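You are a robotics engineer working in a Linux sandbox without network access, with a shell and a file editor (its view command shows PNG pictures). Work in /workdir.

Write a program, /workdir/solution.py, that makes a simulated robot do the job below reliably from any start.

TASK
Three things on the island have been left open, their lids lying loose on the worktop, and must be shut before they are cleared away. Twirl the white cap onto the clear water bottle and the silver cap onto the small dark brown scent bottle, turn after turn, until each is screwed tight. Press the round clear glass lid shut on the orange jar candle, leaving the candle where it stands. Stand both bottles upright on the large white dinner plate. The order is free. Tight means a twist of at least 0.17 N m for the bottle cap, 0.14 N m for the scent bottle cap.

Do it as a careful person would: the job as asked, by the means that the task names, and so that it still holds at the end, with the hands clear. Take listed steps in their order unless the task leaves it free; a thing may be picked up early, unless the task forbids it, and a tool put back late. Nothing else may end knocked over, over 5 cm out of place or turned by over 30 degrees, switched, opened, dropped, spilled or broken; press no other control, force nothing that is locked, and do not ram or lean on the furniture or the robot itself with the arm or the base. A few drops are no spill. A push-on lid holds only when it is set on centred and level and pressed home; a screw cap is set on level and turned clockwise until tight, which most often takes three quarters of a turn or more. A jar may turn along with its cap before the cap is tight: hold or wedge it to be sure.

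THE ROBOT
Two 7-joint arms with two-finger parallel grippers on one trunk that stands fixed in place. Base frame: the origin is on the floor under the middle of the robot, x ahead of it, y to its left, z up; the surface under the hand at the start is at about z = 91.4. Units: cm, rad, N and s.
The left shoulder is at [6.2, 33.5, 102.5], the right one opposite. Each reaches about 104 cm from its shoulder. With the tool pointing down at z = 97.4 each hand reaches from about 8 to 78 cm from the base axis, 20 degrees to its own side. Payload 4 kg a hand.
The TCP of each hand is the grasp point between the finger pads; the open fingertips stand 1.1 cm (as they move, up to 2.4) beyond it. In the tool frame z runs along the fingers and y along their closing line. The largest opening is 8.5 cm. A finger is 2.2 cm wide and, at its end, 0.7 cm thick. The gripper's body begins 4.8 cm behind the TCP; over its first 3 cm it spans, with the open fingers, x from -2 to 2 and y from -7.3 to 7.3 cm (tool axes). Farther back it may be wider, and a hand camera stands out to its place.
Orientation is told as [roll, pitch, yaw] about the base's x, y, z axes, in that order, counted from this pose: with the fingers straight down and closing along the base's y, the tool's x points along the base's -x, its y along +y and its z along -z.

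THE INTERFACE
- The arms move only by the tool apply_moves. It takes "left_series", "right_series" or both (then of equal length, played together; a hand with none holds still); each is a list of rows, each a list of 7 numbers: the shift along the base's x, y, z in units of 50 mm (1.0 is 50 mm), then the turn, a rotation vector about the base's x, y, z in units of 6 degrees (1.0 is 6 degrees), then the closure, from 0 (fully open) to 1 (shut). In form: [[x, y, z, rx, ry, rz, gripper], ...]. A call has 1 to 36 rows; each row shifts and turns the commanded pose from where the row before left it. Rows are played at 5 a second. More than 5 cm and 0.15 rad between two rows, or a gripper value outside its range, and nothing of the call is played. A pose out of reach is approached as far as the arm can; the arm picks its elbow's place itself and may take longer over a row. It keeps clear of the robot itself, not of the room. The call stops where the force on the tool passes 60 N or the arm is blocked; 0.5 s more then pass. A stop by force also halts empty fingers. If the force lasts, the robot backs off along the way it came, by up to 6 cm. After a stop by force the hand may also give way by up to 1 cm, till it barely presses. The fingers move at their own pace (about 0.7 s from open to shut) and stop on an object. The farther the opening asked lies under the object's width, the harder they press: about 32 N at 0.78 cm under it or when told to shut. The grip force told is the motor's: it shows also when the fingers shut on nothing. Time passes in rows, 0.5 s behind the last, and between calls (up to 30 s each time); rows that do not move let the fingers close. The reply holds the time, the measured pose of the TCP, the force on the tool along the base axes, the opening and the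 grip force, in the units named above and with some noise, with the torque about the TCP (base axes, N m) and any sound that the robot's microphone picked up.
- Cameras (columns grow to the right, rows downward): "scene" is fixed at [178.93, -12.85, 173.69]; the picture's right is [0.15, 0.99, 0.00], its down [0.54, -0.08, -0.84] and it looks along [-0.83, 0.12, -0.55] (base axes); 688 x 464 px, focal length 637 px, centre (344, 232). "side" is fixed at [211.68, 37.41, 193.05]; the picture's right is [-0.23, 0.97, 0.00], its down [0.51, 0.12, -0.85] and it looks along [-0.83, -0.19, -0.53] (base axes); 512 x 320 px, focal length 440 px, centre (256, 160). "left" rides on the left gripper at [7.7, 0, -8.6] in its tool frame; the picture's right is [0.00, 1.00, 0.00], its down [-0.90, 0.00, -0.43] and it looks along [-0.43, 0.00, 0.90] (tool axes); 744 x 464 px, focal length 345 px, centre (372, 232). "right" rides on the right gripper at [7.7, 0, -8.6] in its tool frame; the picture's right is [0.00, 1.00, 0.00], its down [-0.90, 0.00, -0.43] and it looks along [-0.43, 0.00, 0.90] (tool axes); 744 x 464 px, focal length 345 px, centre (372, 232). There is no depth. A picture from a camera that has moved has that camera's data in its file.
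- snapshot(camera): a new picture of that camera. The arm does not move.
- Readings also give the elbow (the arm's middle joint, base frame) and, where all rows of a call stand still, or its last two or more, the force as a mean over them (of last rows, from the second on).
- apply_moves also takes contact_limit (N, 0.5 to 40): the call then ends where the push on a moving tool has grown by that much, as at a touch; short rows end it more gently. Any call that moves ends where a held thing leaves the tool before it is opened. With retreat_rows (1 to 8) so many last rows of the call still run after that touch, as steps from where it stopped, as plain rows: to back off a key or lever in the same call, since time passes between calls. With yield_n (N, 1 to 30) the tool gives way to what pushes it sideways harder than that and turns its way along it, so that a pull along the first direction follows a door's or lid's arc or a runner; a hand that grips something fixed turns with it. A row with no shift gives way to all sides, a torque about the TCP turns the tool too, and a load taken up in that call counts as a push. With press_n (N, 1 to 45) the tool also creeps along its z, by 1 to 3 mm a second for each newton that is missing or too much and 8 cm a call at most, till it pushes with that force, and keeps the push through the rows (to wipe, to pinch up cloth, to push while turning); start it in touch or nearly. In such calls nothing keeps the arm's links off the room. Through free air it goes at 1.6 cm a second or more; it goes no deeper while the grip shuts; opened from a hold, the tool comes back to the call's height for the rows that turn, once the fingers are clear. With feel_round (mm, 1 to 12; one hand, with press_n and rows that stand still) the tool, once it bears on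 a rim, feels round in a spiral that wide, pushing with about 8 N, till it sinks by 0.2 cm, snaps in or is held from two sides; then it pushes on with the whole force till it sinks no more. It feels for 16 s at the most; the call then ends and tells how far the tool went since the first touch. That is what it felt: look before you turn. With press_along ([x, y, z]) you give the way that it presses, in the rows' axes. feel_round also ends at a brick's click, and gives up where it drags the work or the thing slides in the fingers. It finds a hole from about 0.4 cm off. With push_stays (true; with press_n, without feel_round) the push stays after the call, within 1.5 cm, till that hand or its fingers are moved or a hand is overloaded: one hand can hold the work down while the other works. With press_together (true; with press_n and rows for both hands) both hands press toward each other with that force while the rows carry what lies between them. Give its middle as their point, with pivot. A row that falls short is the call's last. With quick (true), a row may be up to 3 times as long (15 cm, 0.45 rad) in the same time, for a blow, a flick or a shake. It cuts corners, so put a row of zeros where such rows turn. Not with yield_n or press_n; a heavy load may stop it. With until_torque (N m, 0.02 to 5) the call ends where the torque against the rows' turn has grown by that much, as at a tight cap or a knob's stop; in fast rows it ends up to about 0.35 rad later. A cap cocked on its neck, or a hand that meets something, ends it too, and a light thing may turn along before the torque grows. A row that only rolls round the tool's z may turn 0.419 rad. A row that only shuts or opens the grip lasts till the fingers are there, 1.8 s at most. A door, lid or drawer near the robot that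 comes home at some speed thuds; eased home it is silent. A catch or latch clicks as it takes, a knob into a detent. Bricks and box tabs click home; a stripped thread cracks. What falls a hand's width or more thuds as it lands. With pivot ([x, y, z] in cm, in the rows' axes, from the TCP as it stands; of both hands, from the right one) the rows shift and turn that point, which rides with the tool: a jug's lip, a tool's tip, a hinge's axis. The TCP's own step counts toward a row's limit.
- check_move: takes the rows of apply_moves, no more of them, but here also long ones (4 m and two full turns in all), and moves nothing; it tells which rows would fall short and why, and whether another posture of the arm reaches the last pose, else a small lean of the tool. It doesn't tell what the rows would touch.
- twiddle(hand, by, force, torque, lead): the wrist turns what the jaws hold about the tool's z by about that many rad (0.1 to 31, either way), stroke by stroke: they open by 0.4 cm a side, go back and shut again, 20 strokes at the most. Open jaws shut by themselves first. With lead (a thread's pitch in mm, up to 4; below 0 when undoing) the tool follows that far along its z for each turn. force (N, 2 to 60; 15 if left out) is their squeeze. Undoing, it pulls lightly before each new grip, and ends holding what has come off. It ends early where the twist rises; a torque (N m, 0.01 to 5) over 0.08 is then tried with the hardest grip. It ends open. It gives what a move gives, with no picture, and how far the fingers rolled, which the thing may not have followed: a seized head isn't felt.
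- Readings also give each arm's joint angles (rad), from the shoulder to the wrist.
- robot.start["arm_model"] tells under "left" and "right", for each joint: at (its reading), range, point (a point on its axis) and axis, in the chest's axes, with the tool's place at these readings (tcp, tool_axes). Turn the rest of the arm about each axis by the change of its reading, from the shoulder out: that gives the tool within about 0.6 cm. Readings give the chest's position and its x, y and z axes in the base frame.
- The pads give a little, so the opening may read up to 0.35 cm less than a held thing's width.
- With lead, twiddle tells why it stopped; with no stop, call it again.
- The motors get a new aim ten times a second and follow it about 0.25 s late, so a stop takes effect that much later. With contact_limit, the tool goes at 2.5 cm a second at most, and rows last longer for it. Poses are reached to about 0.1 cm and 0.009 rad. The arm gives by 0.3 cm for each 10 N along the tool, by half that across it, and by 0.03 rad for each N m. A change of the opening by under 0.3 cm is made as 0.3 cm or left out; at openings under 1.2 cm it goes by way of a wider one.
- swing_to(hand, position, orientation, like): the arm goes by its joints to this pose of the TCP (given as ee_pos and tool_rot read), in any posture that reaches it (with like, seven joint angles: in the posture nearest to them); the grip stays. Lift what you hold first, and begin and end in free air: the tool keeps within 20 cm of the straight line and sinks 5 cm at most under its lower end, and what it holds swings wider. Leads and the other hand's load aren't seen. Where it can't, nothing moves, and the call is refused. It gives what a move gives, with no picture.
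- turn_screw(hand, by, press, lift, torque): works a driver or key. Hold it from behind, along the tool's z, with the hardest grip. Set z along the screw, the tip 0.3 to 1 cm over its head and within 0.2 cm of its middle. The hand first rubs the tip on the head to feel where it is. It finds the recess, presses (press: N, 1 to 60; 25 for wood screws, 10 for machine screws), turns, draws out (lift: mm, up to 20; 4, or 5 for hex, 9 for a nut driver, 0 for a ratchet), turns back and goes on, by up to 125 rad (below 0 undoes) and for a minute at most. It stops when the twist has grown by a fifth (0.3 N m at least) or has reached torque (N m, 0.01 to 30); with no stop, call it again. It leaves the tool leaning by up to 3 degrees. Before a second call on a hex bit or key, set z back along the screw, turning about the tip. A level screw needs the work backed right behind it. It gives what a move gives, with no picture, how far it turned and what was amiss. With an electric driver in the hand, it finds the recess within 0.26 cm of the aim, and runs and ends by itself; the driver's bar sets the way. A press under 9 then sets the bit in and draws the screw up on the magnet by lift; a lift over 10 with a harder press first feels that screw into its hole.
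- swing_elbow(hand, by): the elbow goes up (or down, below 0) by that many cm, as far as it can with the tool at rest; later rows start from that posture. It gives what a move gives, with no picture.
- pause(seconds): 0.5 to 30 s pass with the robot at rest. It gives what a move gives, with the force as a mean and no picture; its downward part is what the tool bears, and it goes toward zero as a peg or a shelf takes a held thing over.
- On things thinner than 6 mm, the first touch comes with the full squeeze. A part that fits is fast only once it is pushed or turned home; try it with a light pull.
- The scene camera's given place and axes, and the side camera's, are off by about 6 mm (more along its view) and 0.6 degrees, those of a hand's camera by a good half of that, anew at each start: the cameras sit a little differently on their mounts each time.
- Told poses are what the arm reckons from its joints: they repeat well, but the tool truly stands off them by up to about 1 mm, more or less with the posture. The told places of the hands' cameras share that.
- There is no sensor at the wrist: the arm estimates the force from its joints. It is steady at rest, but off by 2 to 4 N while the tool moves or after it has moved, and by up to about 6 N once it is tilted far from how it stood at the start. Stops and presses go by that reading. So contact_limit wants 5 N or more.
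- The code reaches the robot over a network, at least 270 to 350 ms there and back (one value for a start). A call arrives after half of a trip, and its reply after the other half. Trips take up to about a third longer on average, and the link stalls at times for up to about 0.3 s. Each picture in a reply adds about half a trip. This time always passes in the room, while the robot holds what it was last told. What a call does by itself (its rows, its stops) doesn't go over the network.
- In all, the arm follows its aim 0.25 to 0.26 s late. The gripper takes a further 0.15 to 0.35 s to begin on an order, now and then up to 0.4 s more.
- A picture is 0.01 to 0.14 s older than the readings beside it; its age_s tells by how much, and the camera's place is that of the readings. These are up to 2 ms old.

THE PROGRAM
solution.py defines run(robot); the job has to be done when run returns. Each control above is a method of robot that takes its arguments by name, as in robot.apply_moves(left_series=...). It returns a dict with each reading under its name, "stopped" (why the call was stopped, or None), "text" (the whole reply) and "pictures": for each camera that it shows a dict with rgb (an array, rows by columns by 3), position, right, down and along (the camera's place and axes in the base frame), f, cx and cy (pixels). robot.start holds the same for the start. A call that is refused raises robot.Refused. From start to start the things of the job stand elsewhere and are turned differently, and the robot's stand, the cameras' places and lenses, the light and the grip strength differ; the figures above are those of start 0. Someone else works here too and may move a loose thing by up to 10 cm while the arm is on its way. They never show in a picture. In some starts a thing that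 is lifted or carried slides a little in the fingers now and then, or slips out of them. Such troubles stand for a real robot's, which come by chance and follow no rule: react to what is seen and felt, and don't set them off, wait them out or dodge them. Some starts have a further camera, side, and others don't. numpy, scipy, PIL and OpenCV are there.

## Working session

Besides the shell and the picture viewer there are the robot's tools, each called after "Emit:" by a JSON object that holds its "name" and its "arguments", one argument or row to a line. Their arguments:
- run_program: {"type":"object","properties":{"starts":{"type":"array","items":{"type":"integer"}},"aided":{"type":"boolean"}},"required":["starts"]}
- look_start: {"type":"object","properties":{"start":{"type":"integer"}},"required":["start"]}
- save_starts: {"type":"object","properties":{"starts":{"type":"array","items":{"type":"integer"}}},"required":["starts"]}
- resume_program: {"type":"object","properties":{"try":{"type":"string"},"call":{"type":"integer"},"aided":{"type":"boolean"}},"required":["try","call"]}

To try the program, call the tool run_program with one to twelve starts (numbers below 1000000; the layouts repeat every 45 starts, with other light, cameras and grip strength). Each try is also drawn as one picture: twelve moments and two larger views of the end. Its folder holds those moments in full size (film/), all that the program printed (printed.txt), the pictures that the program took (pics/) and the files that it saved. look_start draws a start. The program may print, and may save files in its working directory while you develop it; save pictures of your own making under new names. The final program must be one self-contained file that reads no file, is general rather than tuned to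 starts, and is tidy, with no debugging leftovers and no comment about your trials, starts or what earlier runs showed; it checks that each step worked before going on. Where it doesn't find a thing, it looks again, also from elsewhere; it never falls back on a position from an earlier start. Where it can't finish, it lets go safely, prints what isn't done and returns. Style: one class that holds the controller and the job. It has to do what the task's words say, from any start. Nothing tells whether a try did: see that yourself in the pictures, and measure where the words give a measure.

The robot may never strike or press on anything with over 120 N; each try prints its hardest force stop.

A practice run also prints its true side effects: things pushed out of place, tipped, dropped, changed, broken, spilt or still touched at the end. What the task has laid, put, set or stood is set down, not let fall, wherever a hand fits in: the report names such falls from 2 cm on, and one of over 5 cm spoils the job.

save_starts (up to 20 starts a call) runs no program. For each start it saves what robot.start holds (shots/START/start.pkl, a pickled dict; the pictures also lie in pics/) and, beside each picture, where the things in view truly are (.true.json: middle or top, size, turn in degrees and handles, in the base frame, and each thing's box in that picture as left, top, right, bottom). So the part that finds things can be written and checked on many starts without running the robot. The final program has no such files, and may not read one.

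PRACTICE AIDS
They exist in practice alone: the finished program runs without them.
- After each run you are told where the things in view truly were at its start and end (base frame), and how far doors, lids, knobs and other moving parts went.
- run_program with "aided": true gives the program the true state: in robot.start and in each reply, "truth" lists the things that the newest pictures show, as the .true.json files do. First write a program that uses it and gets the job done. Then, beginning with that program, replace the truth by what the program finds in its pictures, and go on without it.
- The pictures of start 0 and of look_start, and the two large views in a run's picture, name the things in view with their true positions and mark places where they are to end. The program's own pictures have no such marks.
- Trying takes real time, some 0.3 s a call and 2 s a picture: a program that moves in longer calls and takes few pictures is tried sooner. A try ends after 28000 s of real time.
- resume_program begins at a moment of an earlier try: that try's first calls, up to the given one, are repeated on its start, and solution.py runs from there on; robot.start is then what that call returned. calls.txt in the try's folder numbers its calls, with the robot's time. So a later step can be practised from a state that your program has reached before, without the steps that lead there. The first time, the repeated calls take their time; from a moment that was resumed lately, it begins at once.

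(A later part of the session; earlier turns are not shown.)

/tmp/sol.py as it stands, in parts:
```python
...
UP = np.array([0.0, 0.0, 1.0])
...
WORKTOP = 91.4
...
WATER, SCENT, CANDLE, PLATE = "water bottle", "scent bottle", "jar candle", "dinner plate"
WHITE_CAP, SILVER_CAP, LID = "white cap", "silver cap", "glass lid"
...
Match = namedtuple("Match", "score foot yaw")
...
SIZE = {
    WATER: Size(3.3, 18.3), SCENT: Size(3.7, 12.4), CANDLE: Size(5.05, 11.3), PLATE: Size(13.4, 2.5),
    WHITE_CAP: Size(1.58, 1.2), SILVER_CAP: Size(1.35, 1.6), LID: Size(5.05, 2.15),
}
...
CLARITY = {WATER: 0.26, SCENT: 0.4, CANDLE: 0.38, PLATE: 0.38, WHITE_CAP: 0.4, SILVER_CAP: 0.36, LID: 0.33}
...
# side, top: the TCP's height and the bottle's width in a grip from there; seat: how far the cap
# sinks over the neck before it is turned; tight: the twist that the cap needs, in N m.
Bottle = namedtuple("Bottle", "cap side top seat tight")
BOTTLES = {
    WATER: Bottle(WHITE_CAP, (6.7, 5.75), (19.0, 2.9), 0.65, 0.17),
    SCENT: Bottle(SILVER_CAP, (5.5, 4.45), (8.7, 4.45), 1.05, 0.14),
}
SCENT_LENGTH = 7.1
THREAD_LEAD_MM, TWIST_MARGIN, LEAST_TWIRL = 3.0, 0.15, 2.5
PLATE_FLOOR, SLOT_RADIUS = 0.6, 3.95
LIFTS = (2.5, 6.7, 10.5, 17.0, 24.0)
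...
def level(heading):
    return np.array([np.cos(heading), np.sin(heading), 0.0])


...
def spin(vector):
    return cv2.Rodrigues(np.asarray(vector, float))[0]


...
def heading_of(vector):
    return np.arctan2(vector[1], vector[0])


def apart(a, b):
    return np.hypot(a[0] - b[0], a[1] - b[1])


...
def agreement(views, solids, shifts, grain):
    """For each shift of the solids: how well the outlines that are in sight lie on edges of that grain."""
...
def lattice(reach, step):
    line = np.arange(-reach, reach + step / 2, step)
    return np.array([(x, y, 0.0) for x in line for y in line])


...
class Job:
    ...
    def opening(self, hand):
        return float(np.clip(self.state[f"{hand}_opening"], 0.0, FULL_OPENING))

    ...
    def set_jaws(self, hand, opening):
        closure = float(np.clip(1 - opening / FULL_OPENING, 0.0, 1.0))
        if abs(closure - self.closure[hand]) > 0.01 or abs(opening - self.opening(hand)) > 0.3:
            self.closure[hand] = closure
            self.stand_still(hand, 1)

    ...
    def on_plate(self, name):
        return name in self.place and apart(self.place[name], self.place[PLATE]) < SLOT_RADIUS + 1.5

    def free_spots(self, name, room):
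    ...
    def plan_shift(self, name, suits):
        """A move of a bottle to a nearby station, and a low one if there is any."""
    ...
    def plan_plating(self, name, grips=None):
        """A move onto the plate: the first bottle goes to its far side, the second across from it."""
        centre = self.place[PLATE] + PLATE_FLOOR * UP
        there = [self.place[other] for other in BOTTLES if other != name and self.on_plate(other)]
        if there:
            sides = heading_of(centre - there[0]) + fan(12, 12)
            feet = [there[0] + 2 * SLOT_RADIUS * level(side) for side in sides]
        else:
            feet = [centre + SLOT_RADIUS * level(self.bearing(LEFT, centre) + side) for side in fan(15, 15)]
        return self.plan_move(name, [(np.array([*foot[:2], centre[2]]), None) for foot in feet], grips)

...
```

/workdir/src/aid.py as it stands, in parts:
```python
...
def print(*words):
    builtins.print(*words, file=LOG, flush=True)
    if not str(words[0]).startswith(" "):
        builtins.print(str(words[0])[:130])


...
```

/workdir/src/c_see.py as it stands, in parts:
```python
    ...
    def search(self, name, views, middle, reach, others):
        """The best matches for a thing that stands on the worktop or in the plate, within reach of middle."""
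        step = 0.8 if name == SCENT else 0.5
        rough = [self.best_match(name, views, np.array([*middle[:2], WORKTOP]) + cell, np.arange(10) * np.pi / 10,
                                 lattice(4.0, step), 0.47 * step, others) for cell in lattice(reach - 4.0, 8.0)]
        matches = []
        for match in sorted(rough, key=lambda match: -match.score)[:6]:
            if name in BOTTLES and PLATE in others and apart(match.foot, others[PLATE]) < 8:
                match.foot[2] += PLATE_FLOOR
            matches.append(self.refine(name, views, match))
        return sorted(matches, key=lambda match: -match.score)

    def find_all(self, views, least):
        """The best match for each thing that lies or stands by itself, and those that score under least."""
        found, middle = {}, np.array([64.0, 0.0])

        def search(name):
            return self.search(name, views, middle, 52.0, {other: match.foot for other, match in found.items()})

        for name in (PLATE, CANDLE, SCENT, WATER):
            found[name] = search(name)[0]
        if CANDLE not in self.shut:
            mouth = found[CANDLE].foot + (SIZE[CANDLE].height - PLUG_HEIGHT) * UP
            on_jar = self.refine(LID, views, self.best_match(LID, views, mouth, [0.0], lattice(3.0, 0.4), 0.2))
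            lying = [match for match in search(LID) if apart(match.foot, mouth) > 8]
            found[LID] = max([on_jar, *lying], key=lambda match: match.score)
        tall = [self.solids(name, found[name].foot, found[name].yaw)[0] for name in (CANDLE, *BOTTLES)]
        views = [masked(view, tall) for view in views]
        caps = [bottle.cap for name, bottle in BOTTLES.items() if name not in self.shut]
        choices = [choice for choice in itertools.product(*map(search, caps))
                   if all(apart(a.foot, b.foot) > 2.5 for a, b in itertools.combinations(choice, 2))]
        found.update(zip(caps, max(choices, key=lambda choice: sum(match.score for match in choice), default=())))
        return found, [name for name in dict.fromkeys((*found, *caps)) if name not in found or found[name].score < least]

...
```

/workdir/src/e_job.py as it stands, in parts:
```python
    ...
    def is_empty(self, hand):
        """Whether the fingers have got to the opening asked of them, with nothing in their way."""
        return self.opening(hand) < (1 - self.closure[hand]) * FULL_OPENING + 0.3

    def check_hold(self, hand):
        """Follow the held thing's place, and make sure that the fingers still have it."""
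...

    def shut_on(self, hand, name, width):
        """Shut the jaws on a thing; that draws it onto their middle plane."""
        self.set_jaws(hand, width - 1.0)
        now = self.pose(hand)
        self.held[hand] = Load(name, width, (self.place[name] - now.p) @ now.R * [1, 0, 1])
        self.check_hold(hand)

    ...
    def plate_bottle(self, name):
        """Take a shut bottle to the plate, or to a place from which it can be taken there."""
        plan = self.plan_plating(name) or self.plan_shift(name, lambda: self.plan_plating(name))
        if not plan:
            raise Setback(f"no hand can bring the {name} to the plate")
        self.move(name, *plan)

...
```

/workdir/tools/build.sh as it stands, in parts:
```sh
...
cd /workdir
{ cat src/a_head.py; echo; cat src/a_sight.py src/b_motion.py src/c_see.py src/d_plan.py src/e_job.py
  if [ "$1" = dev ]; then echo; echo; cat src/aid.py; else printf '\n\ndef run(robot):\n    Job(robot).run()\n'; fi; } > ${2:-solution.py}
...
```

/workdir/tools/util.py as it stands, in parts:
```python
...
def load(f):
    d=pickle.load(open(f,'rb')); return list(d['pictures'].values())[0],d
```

```bash
cd /workdir; sed 's/ q=\[[^]]*\]//' runs/016_start39/log.txt | sed -n '14,70p' | cut -c1-220; grep -h -A12 "z110\|p=\[[^,]*, [^,]*, 110\.[0-9]*\] w=2\.[0-9]* gf=[1-9]" runs/016_start32/log.txt | sed 's/ q=\[[^]]*\]//' | cut -c1-200 | head -30
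```

```text
   missing [] 17s
  #10 t=43 take/fly r  p=[36.65, -20.29, 124.24] w=8.53 gf=0 F=[0.1, 0.7, 0.6]  (23s)
  #11 t=45 take/set_jaws r  p=[36.65, -20.29, 124.22] w=5.92 gf=0 F=[0.0, 0.9, 0.6]  (2s)
  #14 t=47 move/take r  p=[36.49, -20.4, 113.91] w=5.92 gf=0 F=[0.4, 0.2, 1.6]  (2s)
   saw water bottle [36.7, -20.3, 91.4] s=1.12 err=[0.1, -0.1, 0.0]
  #16 t=50 move/take r  p=[36.74, -20.25, 110.52] w=5.92 gf=0 F=[0.4, 0.0, 0.4]  (2s)
  #17 t=50 take/settle r  p=[36.72, -20.33, 110.39] w=5.92 gf=0 F=[0.4, 0.9, 0.7]  (2s)
  #18 t=53 shut_on/set_jaws r  p=[36.71, -20.33, 110.42] w=2.39 gf=26 F=[0.3, 1.1, 0.6]  (5s)
Setback: the right hand does not hold the water bottle as it should.
  #19 t=54 let_go/set_jaws r  p=[36.71, -20.33, 110.43] w=5.88 gf=0 F=[0.4, 1.0, 0.6]  (3s)
  #20 t=55 put_down/let_go r  p=[36.69, -20.37, 113.95] w=5.88 gf=0 F=[1.1, 0.8, 0.3]  (2s)
  #21 t=57 clear_hands/rise r  p=[36.71, -20.31, 124.29] w=5.88 gf=0 F=[-0.3, 0.3, 1.3]  (2s)
  #22 t=61 fly/swing r  p=[29.11, -60.68, 128.34] w=5.88 gf=0 F=[0.3, 0.9, 0.9]  (6s)
  #23 t=65 fly/swing l  p=[41.97, 17.94, 133.96] w=8.53 gf=0 F=[2.1, 1.8, -1.9]  (5s)
  #25 t=67 survey/fly l  p=[68.08, 12.1, 131.11] w=8.53 gf=0 F=[1.4, 0.8, -0.9]  (2s)
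  #27 t=72 fly/swing l  p=[29.07, 60.56, 128.38] w=8.53 gf=0 F=[1.0, 1.7, 1.1]  (6s)
  #28 t=75 survey/fly r  p=[42.0, -17.94, 134.08] w=5.88 gf=0 F=[-0.5, 0.6, -0.1]  (5s)
  #29 t=76 survey/set_jaws r  p=[42.0, -17.98, 134.07] w=8.53 gf=0 F=[-0.5, 0.4, -0.5]  (2s)
  #31 t=79 survey/fly r  p=[68.0, -11.99, 131.01] w=8.53 gf=0 F=[-1.0, 0.6, 0.8]  (3s)
   mounts {'left': [-0.05, -0.0, -0.41, -0.05, -0.42, 0.14], 'right': [0.1, -0.26, 0.12, -0.16, 0.11, 0.03], 'scene': [0.25, -0.16, -0.0, -0.14, -0.12, -0.21]}
   found dinner plate [59.2, 28.9, 91.4] s=1.17 err=[-0.0, -0.3, 0.0]
   found jar candle [60.2, -1.9, 91.4] s=1.24 err=[0.05, -0.2, 0.0]
   found scent bottle [36.7, -6.4, 91.4] s=1.08 err=[0.0, -0.2, 0.0] yaw err 2
   found water bottle [36.6, -20.4, 91.4] s=0.97 err=[-0.05, -0.15, 0.0]
   found glass lid [75.0, -25.2, 91.4] s=0.99 err=[0.05, -0.25, 0.0]
   found white cap [28.6, -25.1, 91.4] s=0.90 err=[0.05, -0.1, 0.0]
   found silver cap [28.6, 14.7, 91.4] s=1.22 err=[0.05, -0.3, 0.0]
   missing [] 11s
  #33 t=93 take/fly r  p=[36.48, -20.29, 124.44] w=8.53 gf=0 F=[-1.3, 0.5, 0.4]  (15s)
  #34 t=95 take/set_jaws r  p=[36.56, -20.32, 124.44] w=5.92 gf=0 F=[-1.0, 0.5, 0.6]  (2s)
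  #37 t=97 move/take r  p=[36.51, -20.38, 113.93] w=5.92 gf=0 F=[-0.2, 1.1, 0.8]  (2s)
   saw water bottle [36.6, -20.3, 91.4] s=1.20 err=[0.05, -0.1, 0.0]
  #39 t=100 move/take r  p=[36.68, -20.25, 110.43] w=5.92 gf=0 F=[-0.1, 0.2, 1.0]  (3s)
  #40 t=102 shut_on/set_jaws r  p=[36.68, -20.27, 110.48] w=2.44 gf=26 F=[-0.3, 0.5, 1.3]  (5s)
Setback: the right hand does not hold the water bottle as it should.
  #41 t=103 let_go/set_jaws r  p=[36.68, -20.27, 110.48] w=5.88 gf=0 F=[-0.2, 0.4, 1.3]  (4s)
  #42 t=105 put_down/let_go r  p=[36.64, -20.33, 114.03] w=5.88 gf=0 F=[-0.5, 0.0, 0.4]  (2s)
  #43 t=106 clear_hands/rise r  p=[36.67, -20.24, 124.34] w=5.88 gf=0 F=[-0.2, 0.8, -0.3]  (2s)
  #44 t=110 park/fly r  p=[29.11, -60.52, 128.49] w=5.88 gf=0 F=[-0.1, -0.3, 1.0]  (5s)
  #45 t=114 fly/swing l  p=[42.0, 17.93, 134.02] w=8.53 gf=0 F=[1.0, 1.0, -1.6]  (5s)
  #47 t=116 survey/fly l  p=[67.96, 12.1, 130.98] w=8.53 gf=0 F=[2.7, 0.0, -1.6]  (2s)
  #49 t=121 fly/swing l  p=[29.09, 60.56, 128.37] w=8.53 gf=0 F=[-0.1, 1.2, 0.5]  (4s)
  #50 t=124 survey/fly r  p=[41.95, -18.16, 134.03] w=5.88 gf=0 F=[-0.2, 0.4, 0.6]  (3s)
  #51 t=127 survey/set_jaws r  p=[41.97, -18.09, 134.03] w=8.53 gf=0 F=[-0.6, 0.6, 0.6]  (3s)
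  #53 t=130 survey/fly r  p=[67.97, -12.06, 131.07] w=8.53 gf=0 F=[-0.2, -0.1, -0.7]  (3s)
   mounts {'left': [-0.05, -0.0, -0.41, -0.05, -0.42, 0.14], 'right': [0.1, -0.26, 0.12, -0.16, 0.11, 0.03], 'scene': [0.25, -0.16, -0.0, -0.14, -0.12, -0.21]}
   found dinner plate [59.2, 29.0, 91.4] s=1.16 err=[0.0, -0.25, 0.0]
   found jar candle [60.2, -1.9, 91.4] s=1.22 err=[0.05, -0.2, 0.0]
   found scent bottle [36.7, -6.4, 91.4] s=1.08 err=[0.0, -0.2, 0.0] yaw err 2
   found water bottle [36.5, -20.3, 91.4] s=0.98 err=[-0.1, -0.1, 0.0]
   found glass lid [75.0, -25.2, 91.4] s=1.03 err=[0.0, -0.15, 0.0]
   found white cap [28.6, -25.1, 91.4] s=0.90 err=[0.05, -0.1, 0.0]
   found silver cap [28.6, 14.7, 91.4] s=1.19 err=[0.05, -0.3, 0.0]
   missing [] 10s
  #55 t=145 take/fly r  p=[36.54, -20.28, 124.3] w=8.53 gf=0 F=[0.2, 0.8, 0.9]  (13s)
  #56 t=146 take/set_jaws r  p=[36.55, -20.28, 124.3] w=5.92 gf=0 F=[-0.1, 1.6, 1.2]  (2s)
  #59 t=149 move/take r  p=[36.4, -20.28, 113.93] w=5.92 gf=0 F=[0.2, 1.0, 0.2]  (2s)
  #18 t=51 shut_on/set_jaws r  p=[43.44, -14.71, 110.48] w=2.69 gf=30 F=[0.1, -1.4, 2.2]  (3s)
  #19 t=54 deliver/carry r  p=[41.42, -18.13, 112.87] w=2.69 gf=30 F=[3.1, 0.3, -0.7]  (5s)
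   slide water bottle -0.30 err [-0.09, -0.05, 0.29]
  #22 t=58 touch_down/lower r {'contact_limit': 6.0} p=[41.45, -18.11, 110.46] w=2.69 gf=30 F=[1.8, -0.7, 0.6] stopped in row 10 (right hand): touch (6s)
  #23 t=59 let_go/set_jaws r  p=[41.44, -18.11, 110.46] w=5.92 gf=0 F=[1.9, -0.6, 0.2]  (10s)
  #24 t=61 deliver/let_go r  p=[41.43, -18.1, 113.98] w=5.92 gf=0 F=[0.4, 0.1, -0.1]  (7s)
   saw water bottle [41.3, -18.2, 91.3] s=1.29 err=[-0.05, -0.08, -0.08]
  #26 t=63 deliver/rise r  p=[41.35, -18.12, 124.39] w=5.92 gf=0 F=[0.5, -1.0, -2.0]  (9s)
  #27 t=67 fly/swing r  p=[29.12, -60.59, 128.42] w=5.92 gf=0 F=[3.0, 0.4, 0.3]  (26s)
  #28 t=74 fly/swing l  p=[39.06, -14.88, 124.38] w=8.51 gf=0 F=[5.2, 2.1, -1.8]  (40s)
  #31 t=77 cap_bottle/take l  p=[39.01, -14.9, 99.49] w=8.51 gf=0 F=[3.2, 2.0, -1.2]  (11s)
   saw water bottle [41.3, -18.1, 91.3] s=0.93 err=[-0.05, -0.03, -0.08]
  #33 t=79 cap_bottle/take l  p=[41.39, -18.11, 98.14] w=8.51 gf=0 F=[4.4, 2.9, -0.6]  (10s)
  #34 t=80 take/settle l  p=[41.35, -18.22, 98.04] w=8.51 gf=0 F=[4.1, 2.0, -0.7]  (5s)
  #35 t=82 shut_on/set_jaws l  p=[41.37, -18.18, 98.03] w=5.60 gf=24 F=[3.5, 2.4, -0.5]  (8s)
  #36 t=84 take/fly r  p=[50.88, -29.86, 124.41] w=5.92 gf=0 F=[0.8, -0.3, -1.0]  (6s)
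```

```bash
cd /workdir; sed -n 1,24p runs/016_start30/calls.txt | cut -c1-150; python - <<'E'
import pickle,glob
for s in ('016_start30','014_start2','016_start33','016_start39','016_start32'):
    f=sorted(glob.glob(f'runs/{s}/s_*scene*.pkl'))[0]
    d=pickle.load(open(f,'rb'))
    print(s,d['truth']['water bottle'])
E
```

```text
1 4.9 s apply_moves
2 5.3 s snapshot
3 8.2 s apply_moves
4 8.6 s snapshot
5 13.7 s swing_to
6 18.7 s apply_moves
7 19.0 s snapshot
8 22.0 s apply_moves
9 22.3 s snapshot
10 45.4 s swing_to
11 54.8 s swing_to
12 55.1 s snapshot
13 55.7 s snapshot
14 58.1 s apply_moves
15 58.5 s snapshot
16 61.0 s apply_moves
17 62.0 s apply_moves
18 63.6 s apply_moves
19 66.5 s apply_moves
20 68.0 s apply_moves
21 68.3 s snapshot
22 68.8 s snapshot
23 71.3 s apply_moves
24 71.6 s snapshot
016_start30 {'name': 'water bottle', 'centre': [31.4, -18.3, 100.5], 'size': [6.7, 6.5, 18.3], 'yaw': 83.0, 'tilt': 0, 'foot_top_z': [91.4, 109.7]}
014_start2 {'name': 'water bottle', 'centre': [44.6, -24.2, 100.5], 'size': [6.7, 6.5, 18.3], 'yaw': 163.0, 'tilt': 0, 'foot_top_z': [91.4, 109.7]}
016_start33 {'name': 'water bottle', 'centre': [48.6, -10.9, 100.5], 'size': [6.7, 6.5, 18.3], 'yaw': -118.0, 'tilt': 0, 'foot_top_z': [91.4, 109.7]}
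016_start39 {'name': 'water bottle', 'centre': [36.6, -20.2, 100.5], 'size': [6.7, 6.5, 18.3], 'yaw': -80.0, 'tilt': 0, 'foot_top_z': [91.4, 109.7]}
016_start32 {'name': 'water bottle', 'centre': [43.4, -14.6, 100.5], 'size': [6.7, 6.5, 18.3], 'yaw': -10.0, 'tilt': 0, 'foot_top_z': [91.4, 109.7]}
```

```bash
cd /workdir; cp solution.py /tmp/dev016.py; cat > solution.py <<'E'
def run(robot):
    def jaws(w):
        r = robot.apply_moves(left_series=[[0,0,0,0,0,0,1-w/8.53]])
        out = [(r["left_opening"], r["left_finger_force"])]
        heard = r["text"].partition("heard")[2][:20]
        for _ in range(3):
            r = robot.pause(seconds=0.7)
            out.append((r["left_opening"], r["left_finger_force"]))
            heard += r["text"].partition("heard")[2][:20]
        print(w, out, heard)
    for w in (6.3, 5.95, 5.6, 5.25, 4.9, 4.55, 4.2, 3.8, 7.0, 5.95, 5.6):
        jaws(w)
E
```

```text
(no output)
```

Emit:
{"name": "resume_program", "arguments": {
  "try": "016_start30",
  "call": 17,
  "aided": true
}}

```text
start 30: the program ran to its end; ended at 130 s after 44 calls; force stops 0; side effects: water bottle broken; picture: runs/017_start30/film.png
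truly, at the start (base frame, cm): room scent bottle middle [48.9, 22.9, 97.6], turned 105.0 degrees; jar candle middle [95.5, -5.6, 97.1], turned -18.0 degrees; dinner plate middle [92.0, 20.1, 92.6], turned -105.0 degrees; water bottle middle [31.4, -18.3, 100.5], turned 83.0 degrees; scent bottle cap middle [47.4, 15.0, 92.2], turned -90.0 degrees; bottle cap middle [47.4, -25.0, 92.0], turned -90.0 degrees
truly, at the end (base frame, cm): room scent bottle middle [48.9, 22.9, 97.6], turned 105.0 degrees; jar candle middle [95.5, -5.6, 97.1], turned -18.0 degrees; dinner plate middle [92.0, 20.1, 92.6], turned -105.0 degrees; water bottle middle [31.4, -18.5, 100.5], turned 83.0 degrees; bottle cap middle [47.4, -25.0, 92.0], turned -90.0 degrees; spray button middle [56.4, -73.3, 115.6], slid to -0.0 (shut 0.0, open 0.3); spray head middle [58.3, -74.4, 115.0], slid to -0.0 (shut 0.0, open 7.0); scent bottle cap middle [47.4, 15.0, 92.2], turned -90.0 degrees; candle lid middle [70.0, -25.0, 92.5], turned -90.0 degrees
truly, parts that move: spray button slides from 0 (shut) to 3 (open) mm: -0 at the start, -0 to -0 on the way, -0 at the end; spray head slides from 0 (shut) to 70 (open) mm: -0 at the start, -0 to -0 on the way, -0 at the end
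6.3 [(6.34, 0.1), (6.34, 0.0), (6.34, 0.0), (6.34, 0.0)] 
5.95 [(6.01, 2.2), (6.01, 1.4), (6.01, 2.5), (6.01, 2.0)] 
5.6 [(5.84, 10.1), (5.84, 10.1), (5.84, 10.3), (5.84, 10.0)] 
5.25 [(5.71, 22.0), (5.71, 21.7), (5.71, 22.4), (5.71, 22.3)] 
4.9 [(5.45, 29.7), (5.45, 24.7), (5.45, 24.2), (5.45, 24.5)] 
4.55 [(5.25, 32.9), (5.15, 25.6), (5.15, 26.0), (5.15, 25.6)] : crack
4.2 [(5.05, 35.9), (5.05, 35.0), (5.02, 34.0), (5.02, 35.1)] 
3.8 [(5.02, 34.8), (5.02, 35.0), (5.02, 34.6), (5.02, 34.5)] 
7.0 [(7.0, 0.1), (7.0, 0.2), (7.0, 0.0), (7.0, 0.0)] 
5.95 [(6.01, 0.2), (6.01, 0.0), (6.01, 0.0), (6.01, 0.1)] 
5.6 [(5.61, 0.0), (5.61, 0.0), (5.61, 0.1), (5.61, 0.1)]
```

```bash
cd /workdir; cp /tmp/dev016.py solution.py; for d in runs/01[4-6]_start*; do f=$d/log.txt; [ -f $f ] || f=$d/printed.txt; echo "$(basename $d): rigid $(grep 'shut_on/set_jaws' $f | grep -v 'w=5\.' | sed -E 's/.*set_jaws (.) .*w=([0-9.]*) gf=([0-9]*).*/\1\3/' | tr '\n' ' ') | nothing $(grep 'press_lid/set_jaws' $f | grep 'w=0\.\|w=-0' | sed -E 's/.*set_jaws (.) .*w=([-0-9.]*) gf=([0-9]*).*/\1 \2 \3/' | tr '\n' ' ') | lid $(grep 'scoop_lid/set_jaws' $f | grep -v 'gf=0' | sed -E 's/.*set_jaws (.) .*w=([-0-9.]*) gf=([0-9]*).*/\1 \2 \3/' | tr '\n' ' ')"; done
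```

```text
014_start2: rigid r38 l42 r40 l38  | nothing r 0.00 34  | lid r 1.03 42 
014_start3: rigid r22 r22 r24 l21  | nothing r 0.00 19  | lid r 1.04 24 
014_start4: rigid r20 r20 l19 l21  | nothing r 0.00 17  | lid r 1.04 22 
014_start5: rigid r35 l38 r35 l32  | nothing r 0.00 30  | lid r 1.04 38 
014_start7: rigid r34 l37 r36 r36 l32  | nothing r 0.00 30  | lid r 1.08 37 
014_start8: rigid r38 r36 l31 l37 l38 r34  | nothing  | lid 
015_start11: rigid l31 l31 r28 r21 r30  | nothing r 0.00 24  | lid r 1.05 31 
015_start12: rigid r35 r38 l34  | nothing r 0.00 23  | lid r 1.04 39 
015_start13: rigid r25 r27 l26 r25  | nothing r 0.00 17  | lid r 1.05 26 
015_start15: rigid r26 l28 l28 r27  | nothing r 0.00 23  | lid r 1.07 29 
015_start16: rigid r31 l33 r32  | nothing r 0.00 19  | lid r 1.08 34 
015_start17: rigid r32 l33 r32 l29  | nothing r 0.00 27  | lid r 1.09 34 r 1.09 34 
015_start19: rigid r20 l19 r20 l19 l20  | nothing r 0.00 11  | lid r 1.03 20 
015_start21: rigid r32 r34 r34 l29 l32  | nothing r 0.00 26  | lid r 1.03 35 
015_start23: rigid r28 l28 l26 l29 r29 l27  | nothing r 0.00 24  | lid r 1.04 30 
015_start24: rigid r20 l21 r23 l20  | nothing r 0.00 18  | lid r 1.08 22 
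015_start25: rigid r34 l37 l38 r32  | nothing r 0.00 31  | lid r 1.09 38 
015_start8: rigid r37 r38 l31 l38 r32  | nothing r 0.00 30  | lid r 1.04 38 r 1.04 38 
016_start26: rigid r24 r23 r25 l21  | nothing r 0.00 20  | lid r 1.04 25 
016_start27: rigid r34 l34 r35 l34  | nothing r 0.00 29  | lid r 1.04 37 
016_start28: rigid r22 r20 r21 l19  | nothing r 0.00 16  | lid r 1.04 22 
016_start29: rigid r21 l22 r21 l19 l22  | nothing r 0.00 17  | lid r 1.04 21 
016_start30: rigid r37 r38 r40 l35 l38  | nothing r 0.00 33  | lid r 1.06 41 
016_start31: rigid r34 r35 l30  | nothing l 0.00 29  | lid r 1.08 36 
016_start32: rigid r30 r30 r30 l27 l28  | nothing r 0.00 24  | lid r 1.04 31 r 1.04 30 r 1.04 31 
016_start33: rigid r41 l42 l40 r39  | nothing r 0.00 36  | lid r 1.05 45 
016_start34: rigid r31 l31 r31 l30  | nothing l 0.00 26  | lid r 1.03 33 
016_start37: rigid r35 r37 r36 l33 l34  | nothing r 0.00 29  | lid r 1.03 39 
016_start38: rigid r34 r38 r35 l34 l33  | nothing r 0.00 30  | lid r 1.04 38 
016_start39: rigid r26 r26 r33  | nothing  | lid 
```

```bash
cd /workdir; sed 's/ q=\[[^]]*\]//' runs/016_start29/log.txt | grep -n "" | sed -n '/#11[0-9] /,/#15[0-9] /p' | cut -c1-220 | head -60; ls runs/016_start29/ | grep s_1
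```

```text
111:  #110 t=297 clear_hands/put_down r  p=[66.62, 18.64, 103.68] w=7.16 gf=21 F=[2.5, -3.0, -1.7]  (4s)
112:  #111 t=300 touch_down/lower r {'contact_limit': 6.0} p=[66.65, 18.79, 100.24] w=7.16 gf=21 F=[2.5, -3.2, 0.7] stopped in row 14 (right hand): touch (7s)
113:  #112 t=302 let_go/set_jaws r  p=[66.65, 18.79, 100.23] w=8.52 gf=0 F=[2.3, -3.5, 0.8]  (3s)
114:  #113 t=305 put_down/let_go r  p=[60.5, 13.59, 101.58] w=8.52 gf=0 F=[3.4, -2.9, 0.9]  (6s)
115:  #114 t=307 clear_hands/rise r  p=[60.52, 13.65, 124.46] w=8.52 gf=0 F=[1.2, -3.8, -0.2]  (6s)
116:  #115 t=314 fly/swing r  p=[29.17, -60.55, 128.46] w=8.52 gf=0 F=[1.4, -0.2, 0.2]  (22s)
117:  #116 t=317 fly/swing l  p=[41.96, 17.91, 134.01] w=4.08 gf=0 F=[0.2, 0.0, 0.0]  (15s)
118:  #117 t=319 survey/set_jaws l  p=[41.96, 17.96, 134.02] w=8.52 gf=0 F=[0.2, 0.0, 0.0]  (5s)
119:  #119 t=321 survey/fly l  p=[68.09, 12.07, 130.98] w=8.52 gf=0 F=[0.8, -1.6, 0.1]  (7s)
120:  #121 t=326 fly/swing l  p=[29.13, 60.58, 128.45] w=8.52 gf=0 F=[2.5, 0.7, 1.0]  (15s)
121:  #122 t=330 survey/fly r  p=[41.96, -18.16, 134.05] w=8.52 gf=0 F=[0.3, -0.2, -1.6]  (13s)
122:  #124 t=332 survey/fly r  p=[67.96, -11.95, 130.93] w=8.52 gf=0 F=[1.5, -0.8, 0.0]  (8s)
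123:   mounts {'left': [-0.19, -0.34, -0.03, 0.21, 0.25, -0.03], 'right': [-0.13, -0.12, 0.15, 0.02, 0.49, 0.02], 'scene': [-0.03, -0.02, -0.73, -0.61, -0.08, -0.09]}
124:   found dinner plate [89.6, 21.2, 91.4] s=1.10 err=[-0.1, -0.05, 0.0]
125:   found jar candle [74.5, -10.0, 91.4] s=1.26 err=[-0.1, -0.05, 0.0]
126:   found scent bottle [66.3, 18.8, 91.4] s=1.45 err=[-0.1, 0.05, 0.0] yaw err -1
127:   found water bottle [92.6, 19.6, 92.0] s=1.36 err=[0.0, 0.0, 0.0]
128:   found glass lid [74.9, -25.0, 91.4] s=1.13 err=[-0.1, 0.05, 0.0]
129:   missing [] 10s
130:  #126 t=347 park/fly r  p=[29.19, -60.55, 128.47] w=8.52 gf=0 F=[0.7, -0.5, -0.6]  (49s)
131:  #127 t=357 fly/swing l  p=[60.89, 24.62, 124.41] w=8.52 gf=0 F=[1.9, -0.4, 0.1]  (35s)
132:  #128 t=358 take/set_jaws l  p=[60.89, 24.61, 124.4] w=7.45 gf=0 F=[1.9, -0.4, 0.2]  (6s)
133:  #131 t=362 move/take l  p=[60.81, 24.58, 98.39] w=7.45 gf=0 F=[0.1, 0.6, -1.8]  (8s)
134:   saw scent bottle [66.7, 18.6, 91.4] s=1.19 err=[0.25, -0.15, 0.0] yaw err -3
135:  #133 t=364 move/take l  p=[66.72, 18.59, 97.06] w=7.45 gf=0 F=[-1.2, -0.2, -2.2]  (5s)
136:  #134 t=365 take/settle l  p=[66.69, 18.55, 96.91] w=7.45 gf=0 F=[-2.1, 0.2, -0.9]  (2s)
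137:  #135 t=367 shut_on/set_jaws l  p=[66.68, 18.54, 96.91] w=4.49 gf=22 F=[-2.1, 0.1, -1.1]  (4s)
138:  #136 t=369 deliver/carry l  p=[69.95, 19.32, 103.47] w=4.49 gf=22 F=[-0.4, 1.1, -3.0]  (5s)
139:   slide scent bottle 0.00 err [0.24, -0.19, -0.04]
140:  #139 t=372 deliver/carry l  p=[85.04, 21.69, 103.61] w=4.35 gf=19 F=[0.4, -1.0, -1.8]  (8s)
141:   TILTED scent bottle [84.3, 21.5, 99.7] 11
142:   SLID scent bottle 5.3
143:   TILTED silver cap [85.3, 21.9, 105.2] 11
144:   TILTED scent bottle [84.3, 21.5, 99.7] 11
145:   SLID scent bottle 5.3
146:   TILTED silver cap [85.3, 21.9, 105.3] 11
147:   slide scent bottle 0.00 err [0.74, 0.19, 5.3]
148:  #142 t=376 touch_down/lower l {'contact_limit': 6.0} p=[85.19, 21.74, 102.89] w=4.32 gf=19 F=[0.7, 0.1, -1.6] stopped in row 6 (left hand): touch (6s)
149:  #143 t=377 touch_down/lower l {'contact_limit': 6.0} p=[85.18, 21.71, 102.9] w=4.32 gf=19 F=[1.3, 0.2, -0.8] stopped in row 4 (left hand): touch (3s)
150:  #144 t=379 let_go/set_jaws l  p=[85.11, 21.65, 102.92] w=7.48 gf=0 F=[0.1, -0.6, -0.2]  (4s)
151:  #145 t=381 deliver/let_go l  p=[77.12, 22.72, 104.41] w=7.48 gf=0 F=[0.8, -0.3, -0.3]  (6s)
152:   TILTED scent bottle [84.5, 21.0, 98.8] 12
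153:   TILTED silver cap [85.7, 21.0, 104.3] 12
154:   saw scent bottle [84.8, 21.0, 92.0] s=0.65 err=[0.32, -0.01, 0.09] yaw err 3
155:  #147 t=383 deliver/rise l  p=[77.14, 22.76, 124.34] w=7.48 gf=0 F=[-0.3, 0.1, -1.4]  (8s)
156:  #148 t=390 fly/swing l  p=[29.15, 60.54, 128.35] w=7.48 gf=0 F=[3.4, 0.3, 1.9]  (26s)
157:  #149 t=394 inspect/fly r  p=[69.15, -11.72, 121.57] w=8.52 gf=0 F=[1.3, -1.6, 0.0]  (17s)
158:   TILTED scent bottle [84.5, 21.0, 98.8] 12
159:   TILTED silver cap [85.7, 21.0, 104.3] 12
160:   saw jar candle [74.4, -9.8, 91.4] s=1.38 err=[-0.25, 0.05, 0.0]
161:  #151 t=397 inspect/fly r  p=[69.44, -25.5, 121.26] w=8.52 gf=0 F=[0.5, -1.6, -0.4]  (7s)
s_108_right_watch.pkl
s_109_scene_watch.pkl
s_118_left_survey.pkl
s_120_left_survey.pkl
s_123_right_survey.pkl
s_125_right_survey.pkl
s_129_left_watch.pkl
s_130_scene_watch.pkl
s_132_left_confirm.pkl
s_137_left_watch.pkl
s_138_scene_watch.pkl
s_140_left_watch.pkl
s_141_scene_watch.pkl
s_146_left_confirm.pkl
s_150_right_confirm.pkl
s_152_right_confirm.pkl
s_155_right_watch.pkl
s_156_scene_watch.pkl
s_158_right_confirm.pkl
s_165_right_watch.pkl
s_166_scene_watch.pkl
s_167_right_confirm.pkl
s_176_right_watch.pkl
s_177_scene_watch.pkl
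s_179_right_confirm.pkl
s_191_left_survey.pkl
s_193_left_survey.pkl
s_197_right_survey.pkl
s_199_right_survey.pkl
```

```bash
cd /workdir; cat tools/show.py; python tools/show.py 2 1.0 runs/016_start29/s_137_left_watch.pkl runs/016_start29/s_140_left_watch.pkl runs/016_start29/s_146_left_confirm.pkl runs/016_start29/s_193_left_survey.pkl; sed 's/ q=\[[^]]*\]//' runs/016_start29/log.txt | sed -n '95,111p' | cut -c1-200; tail -22 runs/016_start29/log.txt | sed 's/ q=\[[^]]*\]//' | cut -c1-200
```

```text
import sys,pickle,cv2,numpy as np
# usage: show.py cols scale pkl...
n=int(sys.argv[1]); sc=float(sys.argv[2]); ims=[]
for f in sys.argv[3:]:
    d=pickle.load(open(f,'rb')); im=cv2.imdecode(d['pic']['rgb'],1)[:,:,::-1]
    im=cv2.resize(np.ascontiguousarray(im),(int(744*sc),int(464*sc)),interpolation=cv2.INTER_AREA)
    cv2.putText(im,'/'.join(f.split('/')[-2:]),(4,14),0,0.45,(0,255,255),1); ims.append(im)
while len(ims)%n: ims.append(ims[0]*0)
cv2.imwrite('view/a.png',np.vstack([np.hstack(ims[i:i+n]) for i in range(0,len(ims),n)]))
  #97 t=237 shut_on/set_jaws l  p=[47.03, 19.15, 94.08] w=2.69 gf=19 F=[1.2, -0.4, 0.7]  (2s)
  #98 t=244 cap_bottle/carry l  p=[55.72, 19.79, 109.16] w=2.69 gf=18 F=[0.3, 2.0, 0.5]  (16s)
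   slide silver cap -0.24 err [0.01, -0.0, -0.08]
   saw scent bottle [58.6, 18.8, 91.3] s=1.10 err=[0.17, 0.01, -0.09] yaw err 0
  #100 t=246 set_cap_on/carry l  p=[58.52, 18.76, 106.73] w=2.69 gf=19 F=[0.2, 0.3, 1.7]  (4s)
  #101 t=249 set_cap_on/lower l {'contact_limit': 6.0} p=[58.51, 18.76, 106.17] w=2.69 gf=19 F=[-0.2, 0.5, 1.3] stopped in row 7 (left hand): touch (4s)
  #102 t=255 cap_bottle/set_cap_on l {'press_n': 8, 'feel_round': 4} p=[58.26, 18.85, 105.14] w=2.69 gf=19 F=[-0.5, 0.6, 1.3] the left tool went since the first touch: [-0.23, 0.12, -1.05]; stopped in
  #103 t=284 cap_bottle/twirl l {'by': 12.0, 'torque': 0.29000000000000004, 'lead': 3.0} p=[58.34, 18.87, 104.89] w=4.08 gf=0 F=[1.3, -1.3, -0.2] fingers rolled: 4.712; strokes: 4; stopped: the twist 
  #104 t=285 shut_a_bottle/cap_bottle l  p=[58.31, 18.82, 108.83] w=4.08 gf=0 F=[0.1, -0.9, -0.9]  (3s)
  #105 t=287 fly/rise l  p=[58.3, 18.93, 124.4] w=4.08 gf=0 F=[0.9, 1.7, -1.2]  (4s)
  #106 t=290 park/fly l  p=[29.22, 60.52, 128.48] w=4.08 gf=0 F=[0.9, 0.8, 0.0]  (7s)
  #107 t=294 deliver/carry r  p=[69.8, 20.11, 103.71] w=7.16 gf=22 F=[2.2, -3.5, -3.0]  (8s)
   SLID scent bottle 3.39
   SLID scent bottle 3.39
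   slide scent bottle 3.60 err [0.23, 0.19, -0.21]
Setback: the scent bottle has slid too far down in the fingers.
  #110 t=297 clear_hands/put_down r  p=[66.62, 18.64, 103.68] w=7.16 gf=21 F=[2.5, -3.0, -1.7]  (4s)
  #186 t=461 _run_code/clear_hands r  p=[73.3, -10.41, 115.16] w=0.00 gf=18 F=[1.9, -0.1, -0.9]  (6s)
  #187 t=462 clear_hands/rise r  p=[73.29, -10.44, 124.46] w=0.00 gf=18 F=[0.6, -0.7, 0.0]  (6s)
  #188 t=466 fly/swing r  p=[29.09, -60.6, 128.44] w=0.00 gf=18 F=[0.6, 1.3, -0.6]  (17s)
  #189 t=470 fly/swing l  p=[42.0, 17.96, 133.95] w=7.48 gf=0 F=[0.5, 0.7, 0.5]  (17s)
  #190 t=472 survey/set_jaws l  p=[42.02, 18.01, 133.95] w=8.48 gf=0 F=[0.5, 0.7, 0.6]  (6s)
   TILTED scent bottle [84.5, 21.0, 98.8] 12
  #192 t=475 survey/fly l  p=[67.93, 12.06, 131.2] w=8.48 gf=0 F=[1.8, 0.1, -1.3]  (9s)
   TILTED scent bottle [84.5, 21.0, 98.8] 12
   TILTED silver cap [85.7, 21.0, 104.3] 12
  #194 t=480 fly/swing l  p=[29.26, 60.57, 128.39] w=8.48 gf=0 F=[1.5, 3.3, 0.9]  (12s)
  #195 t=484 fly/swing r  p=[42.0, -17.99, 134.01] w=0.00 gf=18 F=[1.7, -3.0, 0.2]  (14s)
  #196 t=486 survey/set_jaws r  p=[42.0, -18.02, 134.02] w=8.48 gf=0 F=[1.6, -3.0, 0.1]  (7s)
   TILTED scent bottle [84.5, 21.0, 98.8] 12
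  #198 t=489 survey/fly r  p=[67.91, -12.02, 131.11] w=8.48 gf=0 F=[1.8, -0.9, -1.2]  (10s)
   TILTED scent bottle [84.5, 21.0, 98.8] 12
   mounts {'left': [-0.19, -0.34, -0.03, 0.21, 0.25, -0.03], 'right': [-0.13, -0.12, 0.15, 0.02, 0.49, 0.02], 'scene': [-0.03, -0.02, -0.73, -0.61, -0.08, -0.09]}
   found dinner plate [89.6, 21.2, 91.4] s=0.98 err=[-0.1, -0.05, 0.0]
   found jar candle [74.5, -10.0, 91.4] s=1.11 err=[-0.1, -0.1, 0.0]
   found scent bottle [85.9, 21.4, 92.0] s=0.73 err=[1.35, 0.35, 0.1] yaw err 4
   found water bottle [92.6, 19.6, 92.0] s=1.35 err=[-0.05, 0.0, 0.0]
   missing [] 9s
The job is done.
```

View /workdir/view/a.png

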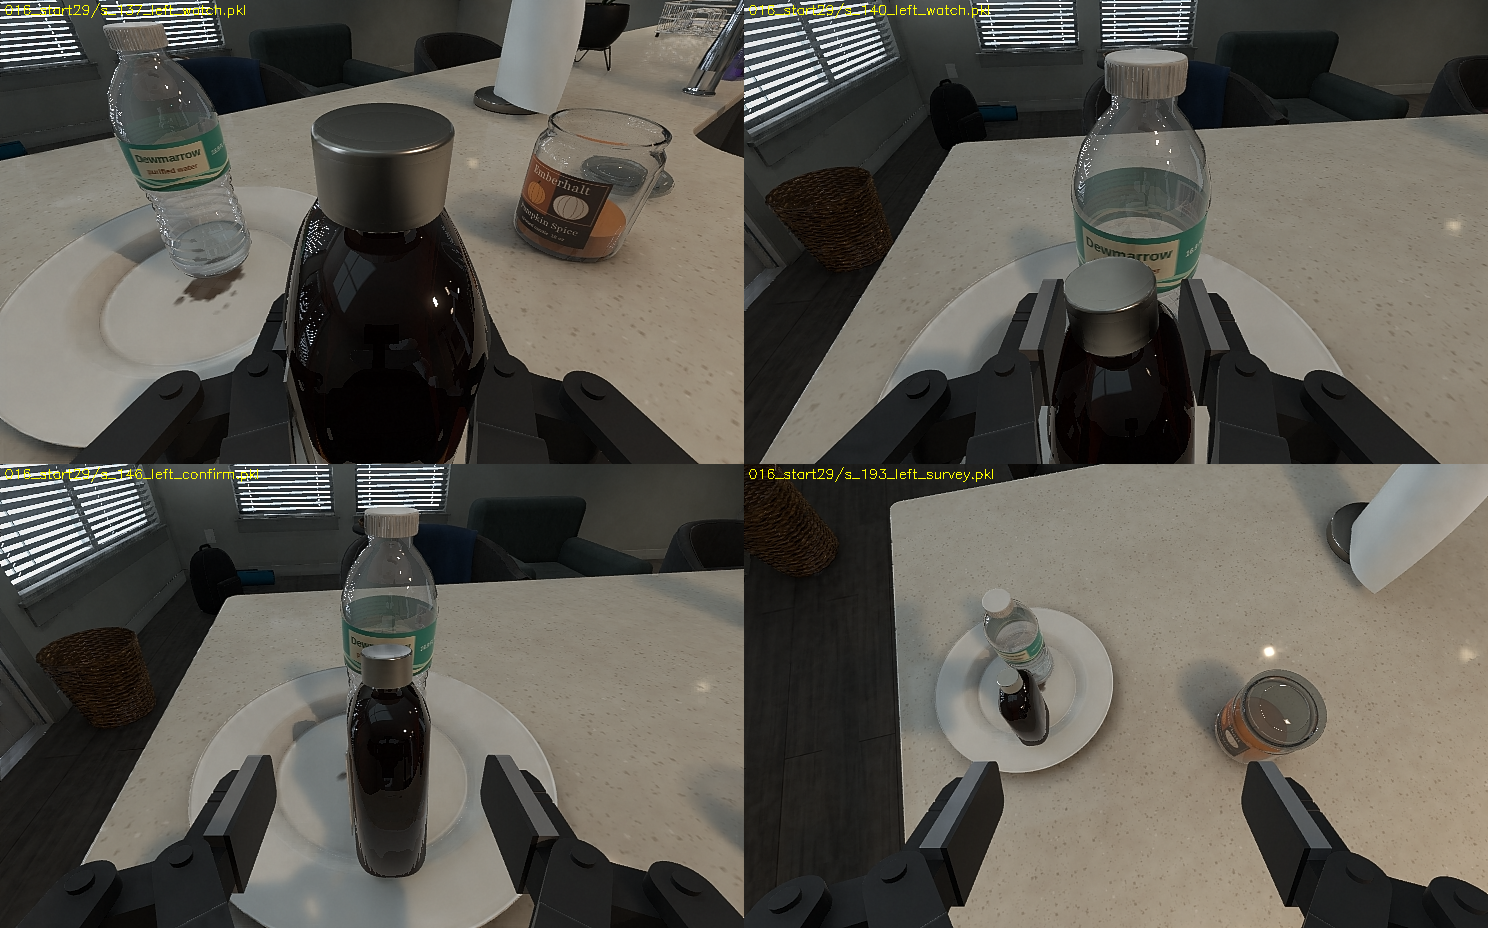

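```bash
cd /workdir; python - <<'E'
import re
def sub(f,a,b):
    s=open(f).read(); assert s.count(a)==1,(f,a,s.count(a)); open(f,'w').write(s.replace(a,b))
sub('src/a_head.py','''# sinks over the neck before it is turned; tight: the twist that the cap needs, in N m.
Bottle = namedtuple("Bottle", "cap side top seat tight")
BOTTLES = {
    WATER: Bottle(WHITE_CAP, (6.7, 5.75), (19.0, 2.9), 0.65, 0.17),
    SCENT: Bottle(SILVER_CAP, (5.5, 4.45), (8.7, 4.45), 1.05, 0.14),
}
SCENT_LENGTH = 7.1
''','''# sinks over the neck before it is turned; tight: the twist that the cap needs, in N m; slot: how far
# from the plate's middle the bottle is to stand.
Bottle = namedtuple("Bottle", "cap side top seat tight slot")
BOTTLES = {
    WATER: Bottle(WHITE_CAP, (6.7, 5.75), (19.0, 2.9), 0.65, 0.17, 4.4),
    SCENT: Bottle(SILVER_CAP, (5.5, 4.45), (8.7, 4.45), 1.05, 0.14, 3.5),
}
SCENT_LENGTH = 7.1
THIN_WALL_FORCE = 20.0
''')
sub('src/a_head.py','PLATE_FLOOR, SLOT_RADIUS = 0.6, 3.95','PLATE_FLOOR, FLOOR_RADIUS = 0.6, 7.65')
sub('src/e_job.py','''FULL_OPENING + 0.3

    def check_hold''','''FULL_OPENING + 0.18

    def check_hold''')
sub('src/e_job.py','''    def shut_on(self, hand, name, width):
        """Shut the jaws on a thing; that draws it onto their middle plane."""
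        self.set_jaws(hand, width - 1.0)
''','''    def squeeze_lightly(self, hand, width):
        """Shut the jaws on a thin wall: feel how their force grows, then ask for no more than the wall bears."""
        for asked in width - np.arange(0.05, 1.0, 0.32):
            self.set_jaws(hand, asked)
            force = max(self.state[f"{hand}_finger_force"], 5.0)
            if force > 5.0:
                break
        under = (self.opening(hand) - asked) * THIN_WALL_FORCE / force
        self.set_jaws(hand, np.clip(self.opening(hand) - 0.15 - under, asked - 1.0, asked - 0.32))

    def shut_on(self, hand, name, width):
        """Shut the jaws on a thing; that draws it onto their middle plane."""
        if name == WATER:
            self.squeeze_lightly(hand, width)
        else:
            self.set_jaws(hand, width - 1.0)
''')
sub('src/e_job.py','''        """Take a shut bottle to the plate, or to a place from which it can be taken there."""
        plan = self.plan_plating(name) or self.plan_shift(name, lambda: self.plan_plating(name))
''','''        """Take a shut bottle to the plate, or first to where it stands level and can be taken there."""
        leaning = self.place[name][2] > WORKTOP + PLATE_FLOOR + 0.2
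        plan = None if leaning else self.plan_plating(name)
        plan = plan or self.plan_shift(name, lambda: self.plan_plating(name))
''')
sub('src/d_plan.py','''        return name in self.place and apart(self.place[name], self.place[PLATE]) < SLOT_RADIUS + 1.5
''','''        """Whether the bottle stands level on the plate's floor."""
        return (name in self.place and apart(self.place[name], self.place[PLATE]) < FLOOR_RADIUS - 2.2
                and self.place[name][2] < WORKTOP + PLATE_FLOOR + 0.2)
''')
sub('src/d_plan.py','''            feet = [there[0] + 2 * SLOT_RADIUS * level(side) for side in sides]
        else:
            feet = [centre + SLOT_RADIUS * level(''','''            feet = [there[0] + (BOTTLES[WATER].slot + BOTTLES[SCENT].slot) * level(side) for side in sides]
        else:
            feet = [centre + BOTTLES[name].slot * level(''')
sub('src/c_see.py','''            if name in BOTTLES and PLATE in others and apart(match.foot, others[PLATE]) < 8:''','''            if name in BOTTLES and PLATE in others and apart(match.foot, others[PLATE]) < FLOOR_RADIUS + 2:''')
sub('src/c_see.py','''    def find_all(self, views, least):''','''    def with_lean(self, name, views, match, centre):
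        """The match of a bottle in the plate; with one side up on the slope it leans inward, its foot raised."""
        inward = level(heading_of(centre - match.foot))
        edge, matches = match.foot + 3.0 * inward, [match]
        for lean in np.radians((8, 13, 18, 23)):
            R = spin(np.cross(UP, inward) * lean)
            solids = [(solid - edge) @ R.T + edge for solid in self.solids(name, match.foot, match.yaw)]
            shifts = lattice(2.0, 0.1) - SIZE[name].height / 2 * lean * inward
            scores = agreement(views, solids, shifts, 0.025) / CLARITY[name]
            foot = (match.foot - edge) @ R.T + edge + shifts[scores.argmax()]
            matches.append(Match(scores.max() - 0.1, foot, match.yaw))
        return max(matches, key=lambda match: match.score)

    def find_all(self, views, least):''')
sub('src/c_see.py','''            found[name] = search(name)[0]
''','''            found[name] = search(name)[0]
            if name in BOTTLES and found[name].foot[2] > WORKTOP:
                found[name] = self.with_lean(name, views, found[name], found[PLATE].foot)
''')
E
grep -n SLOT_RADIUS src/* tools/*.py; tools/build.sh "" /tmp/sol.py; cat dev/replay.py; cat dev/surveys.py
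```

```text
1349 /tmp/sol.py
# replays saved shots through the solution's vision
import sys, time; sys.path.insert(0, "dev"); sys.path.insert(0, "/tmp")
from data import *
from sol import *
class Rb:
    class Refused(Exception): pass
    def __init__(s, st): s.start = st
def foot(t): return np.array([*t["centre"][:2], t["foot_top_z"][0]])
def shot_of(j, d):
    j.state = dict(j.robot.start, **d["state"]); return j.shot(d["camera"], d["pic"])
def setup(run, full=False):
    j = Job(Rb(start(run))); D = shots(run)
    sv = [d for d in D if d["tag"] == "survey" and d["camera"] in OTHER][:4]
    S = [j.shot(h, j.robot.start["pictures"][h]) for h in OTHER] + [shot_of(j, d) for d in sv]
    for h in OTHER: j.calibrate_hand(h, S)
    T = {}
    for d in sv: T.update(d["truth"])
    if full:
        t = time.time(); found, missing = j.find_all([j.view(s) for s in S], 0.7)
        print(run, "missing", missing, "%.0fs" % (time.time() - t))
        for n, m in found.items(): print("   ", n, "%.2f" % m.score, (m.foot - foot(T[n])).round(2))
        j.place, j.yaw = {n: m.foot for n, m in found.items()}, found[SCENT].yaw
    else:
        j.place, j.yaw = {n: foot(t) for n, t in T.items()}, np.radians(T[SCENT]["yaw"])
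    j.calibrate_scene(j.shot("scene", j.robot.start["pictures"]["scene"]))
    return j, D, T
if __name__ == "__main__":
    for run in sys.argv[1:]:
        j, D, T = setup(run, True)
        print("  scene mount", (j.mount["scene"] * [1, 1, 1, 57, 57, 57]).round(2))
        v = j.view(j.shot("scene", j.robot.start["pictures"]["scene"]))
        for n in (WATER, SCENT, CANDLE, PLATE, LID):
            m = j.refine(n, [v], Match(0, foot(T[n]), j.yaw)); print("     scene", n, "%.2f" % m.score, (m.foot - foot(T[n])).round(2))
# all first surveys, offline
import sys; sys.path.insert(0, "dev")
from replay import *
for run in sys.argv[1:]:
    D = [d for d in shots(run, "survey")]; j = Job(Rb(start(run)))
    for k in range(0, len(D) - 3, 4):
        sv = D[k:k + 4]; j.mount = D[-1]["mount"]; j.shut = sv[0]["shut"]; T = {}
        if len(j.shut) == 3: continue
        for d in sv: T.update(d["truth"])
        S = [j.shot(h, j.robot.start["pictures"][h]) for h in OTHER if k == 0] + [shot_of(j, d) for d in sv]
        found, missing = j.find_all([j.view(s) for s in S], 0.7); j.state = j.robot.start
        print(run, k, missing, " ".join("%s %.2f%s" % (n[:6], m.score, "" if n in T and np.linalg.norm(m.foot - foot(T[n])) < .5 else "!!") for n, m in found.items()), flush=True)
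```

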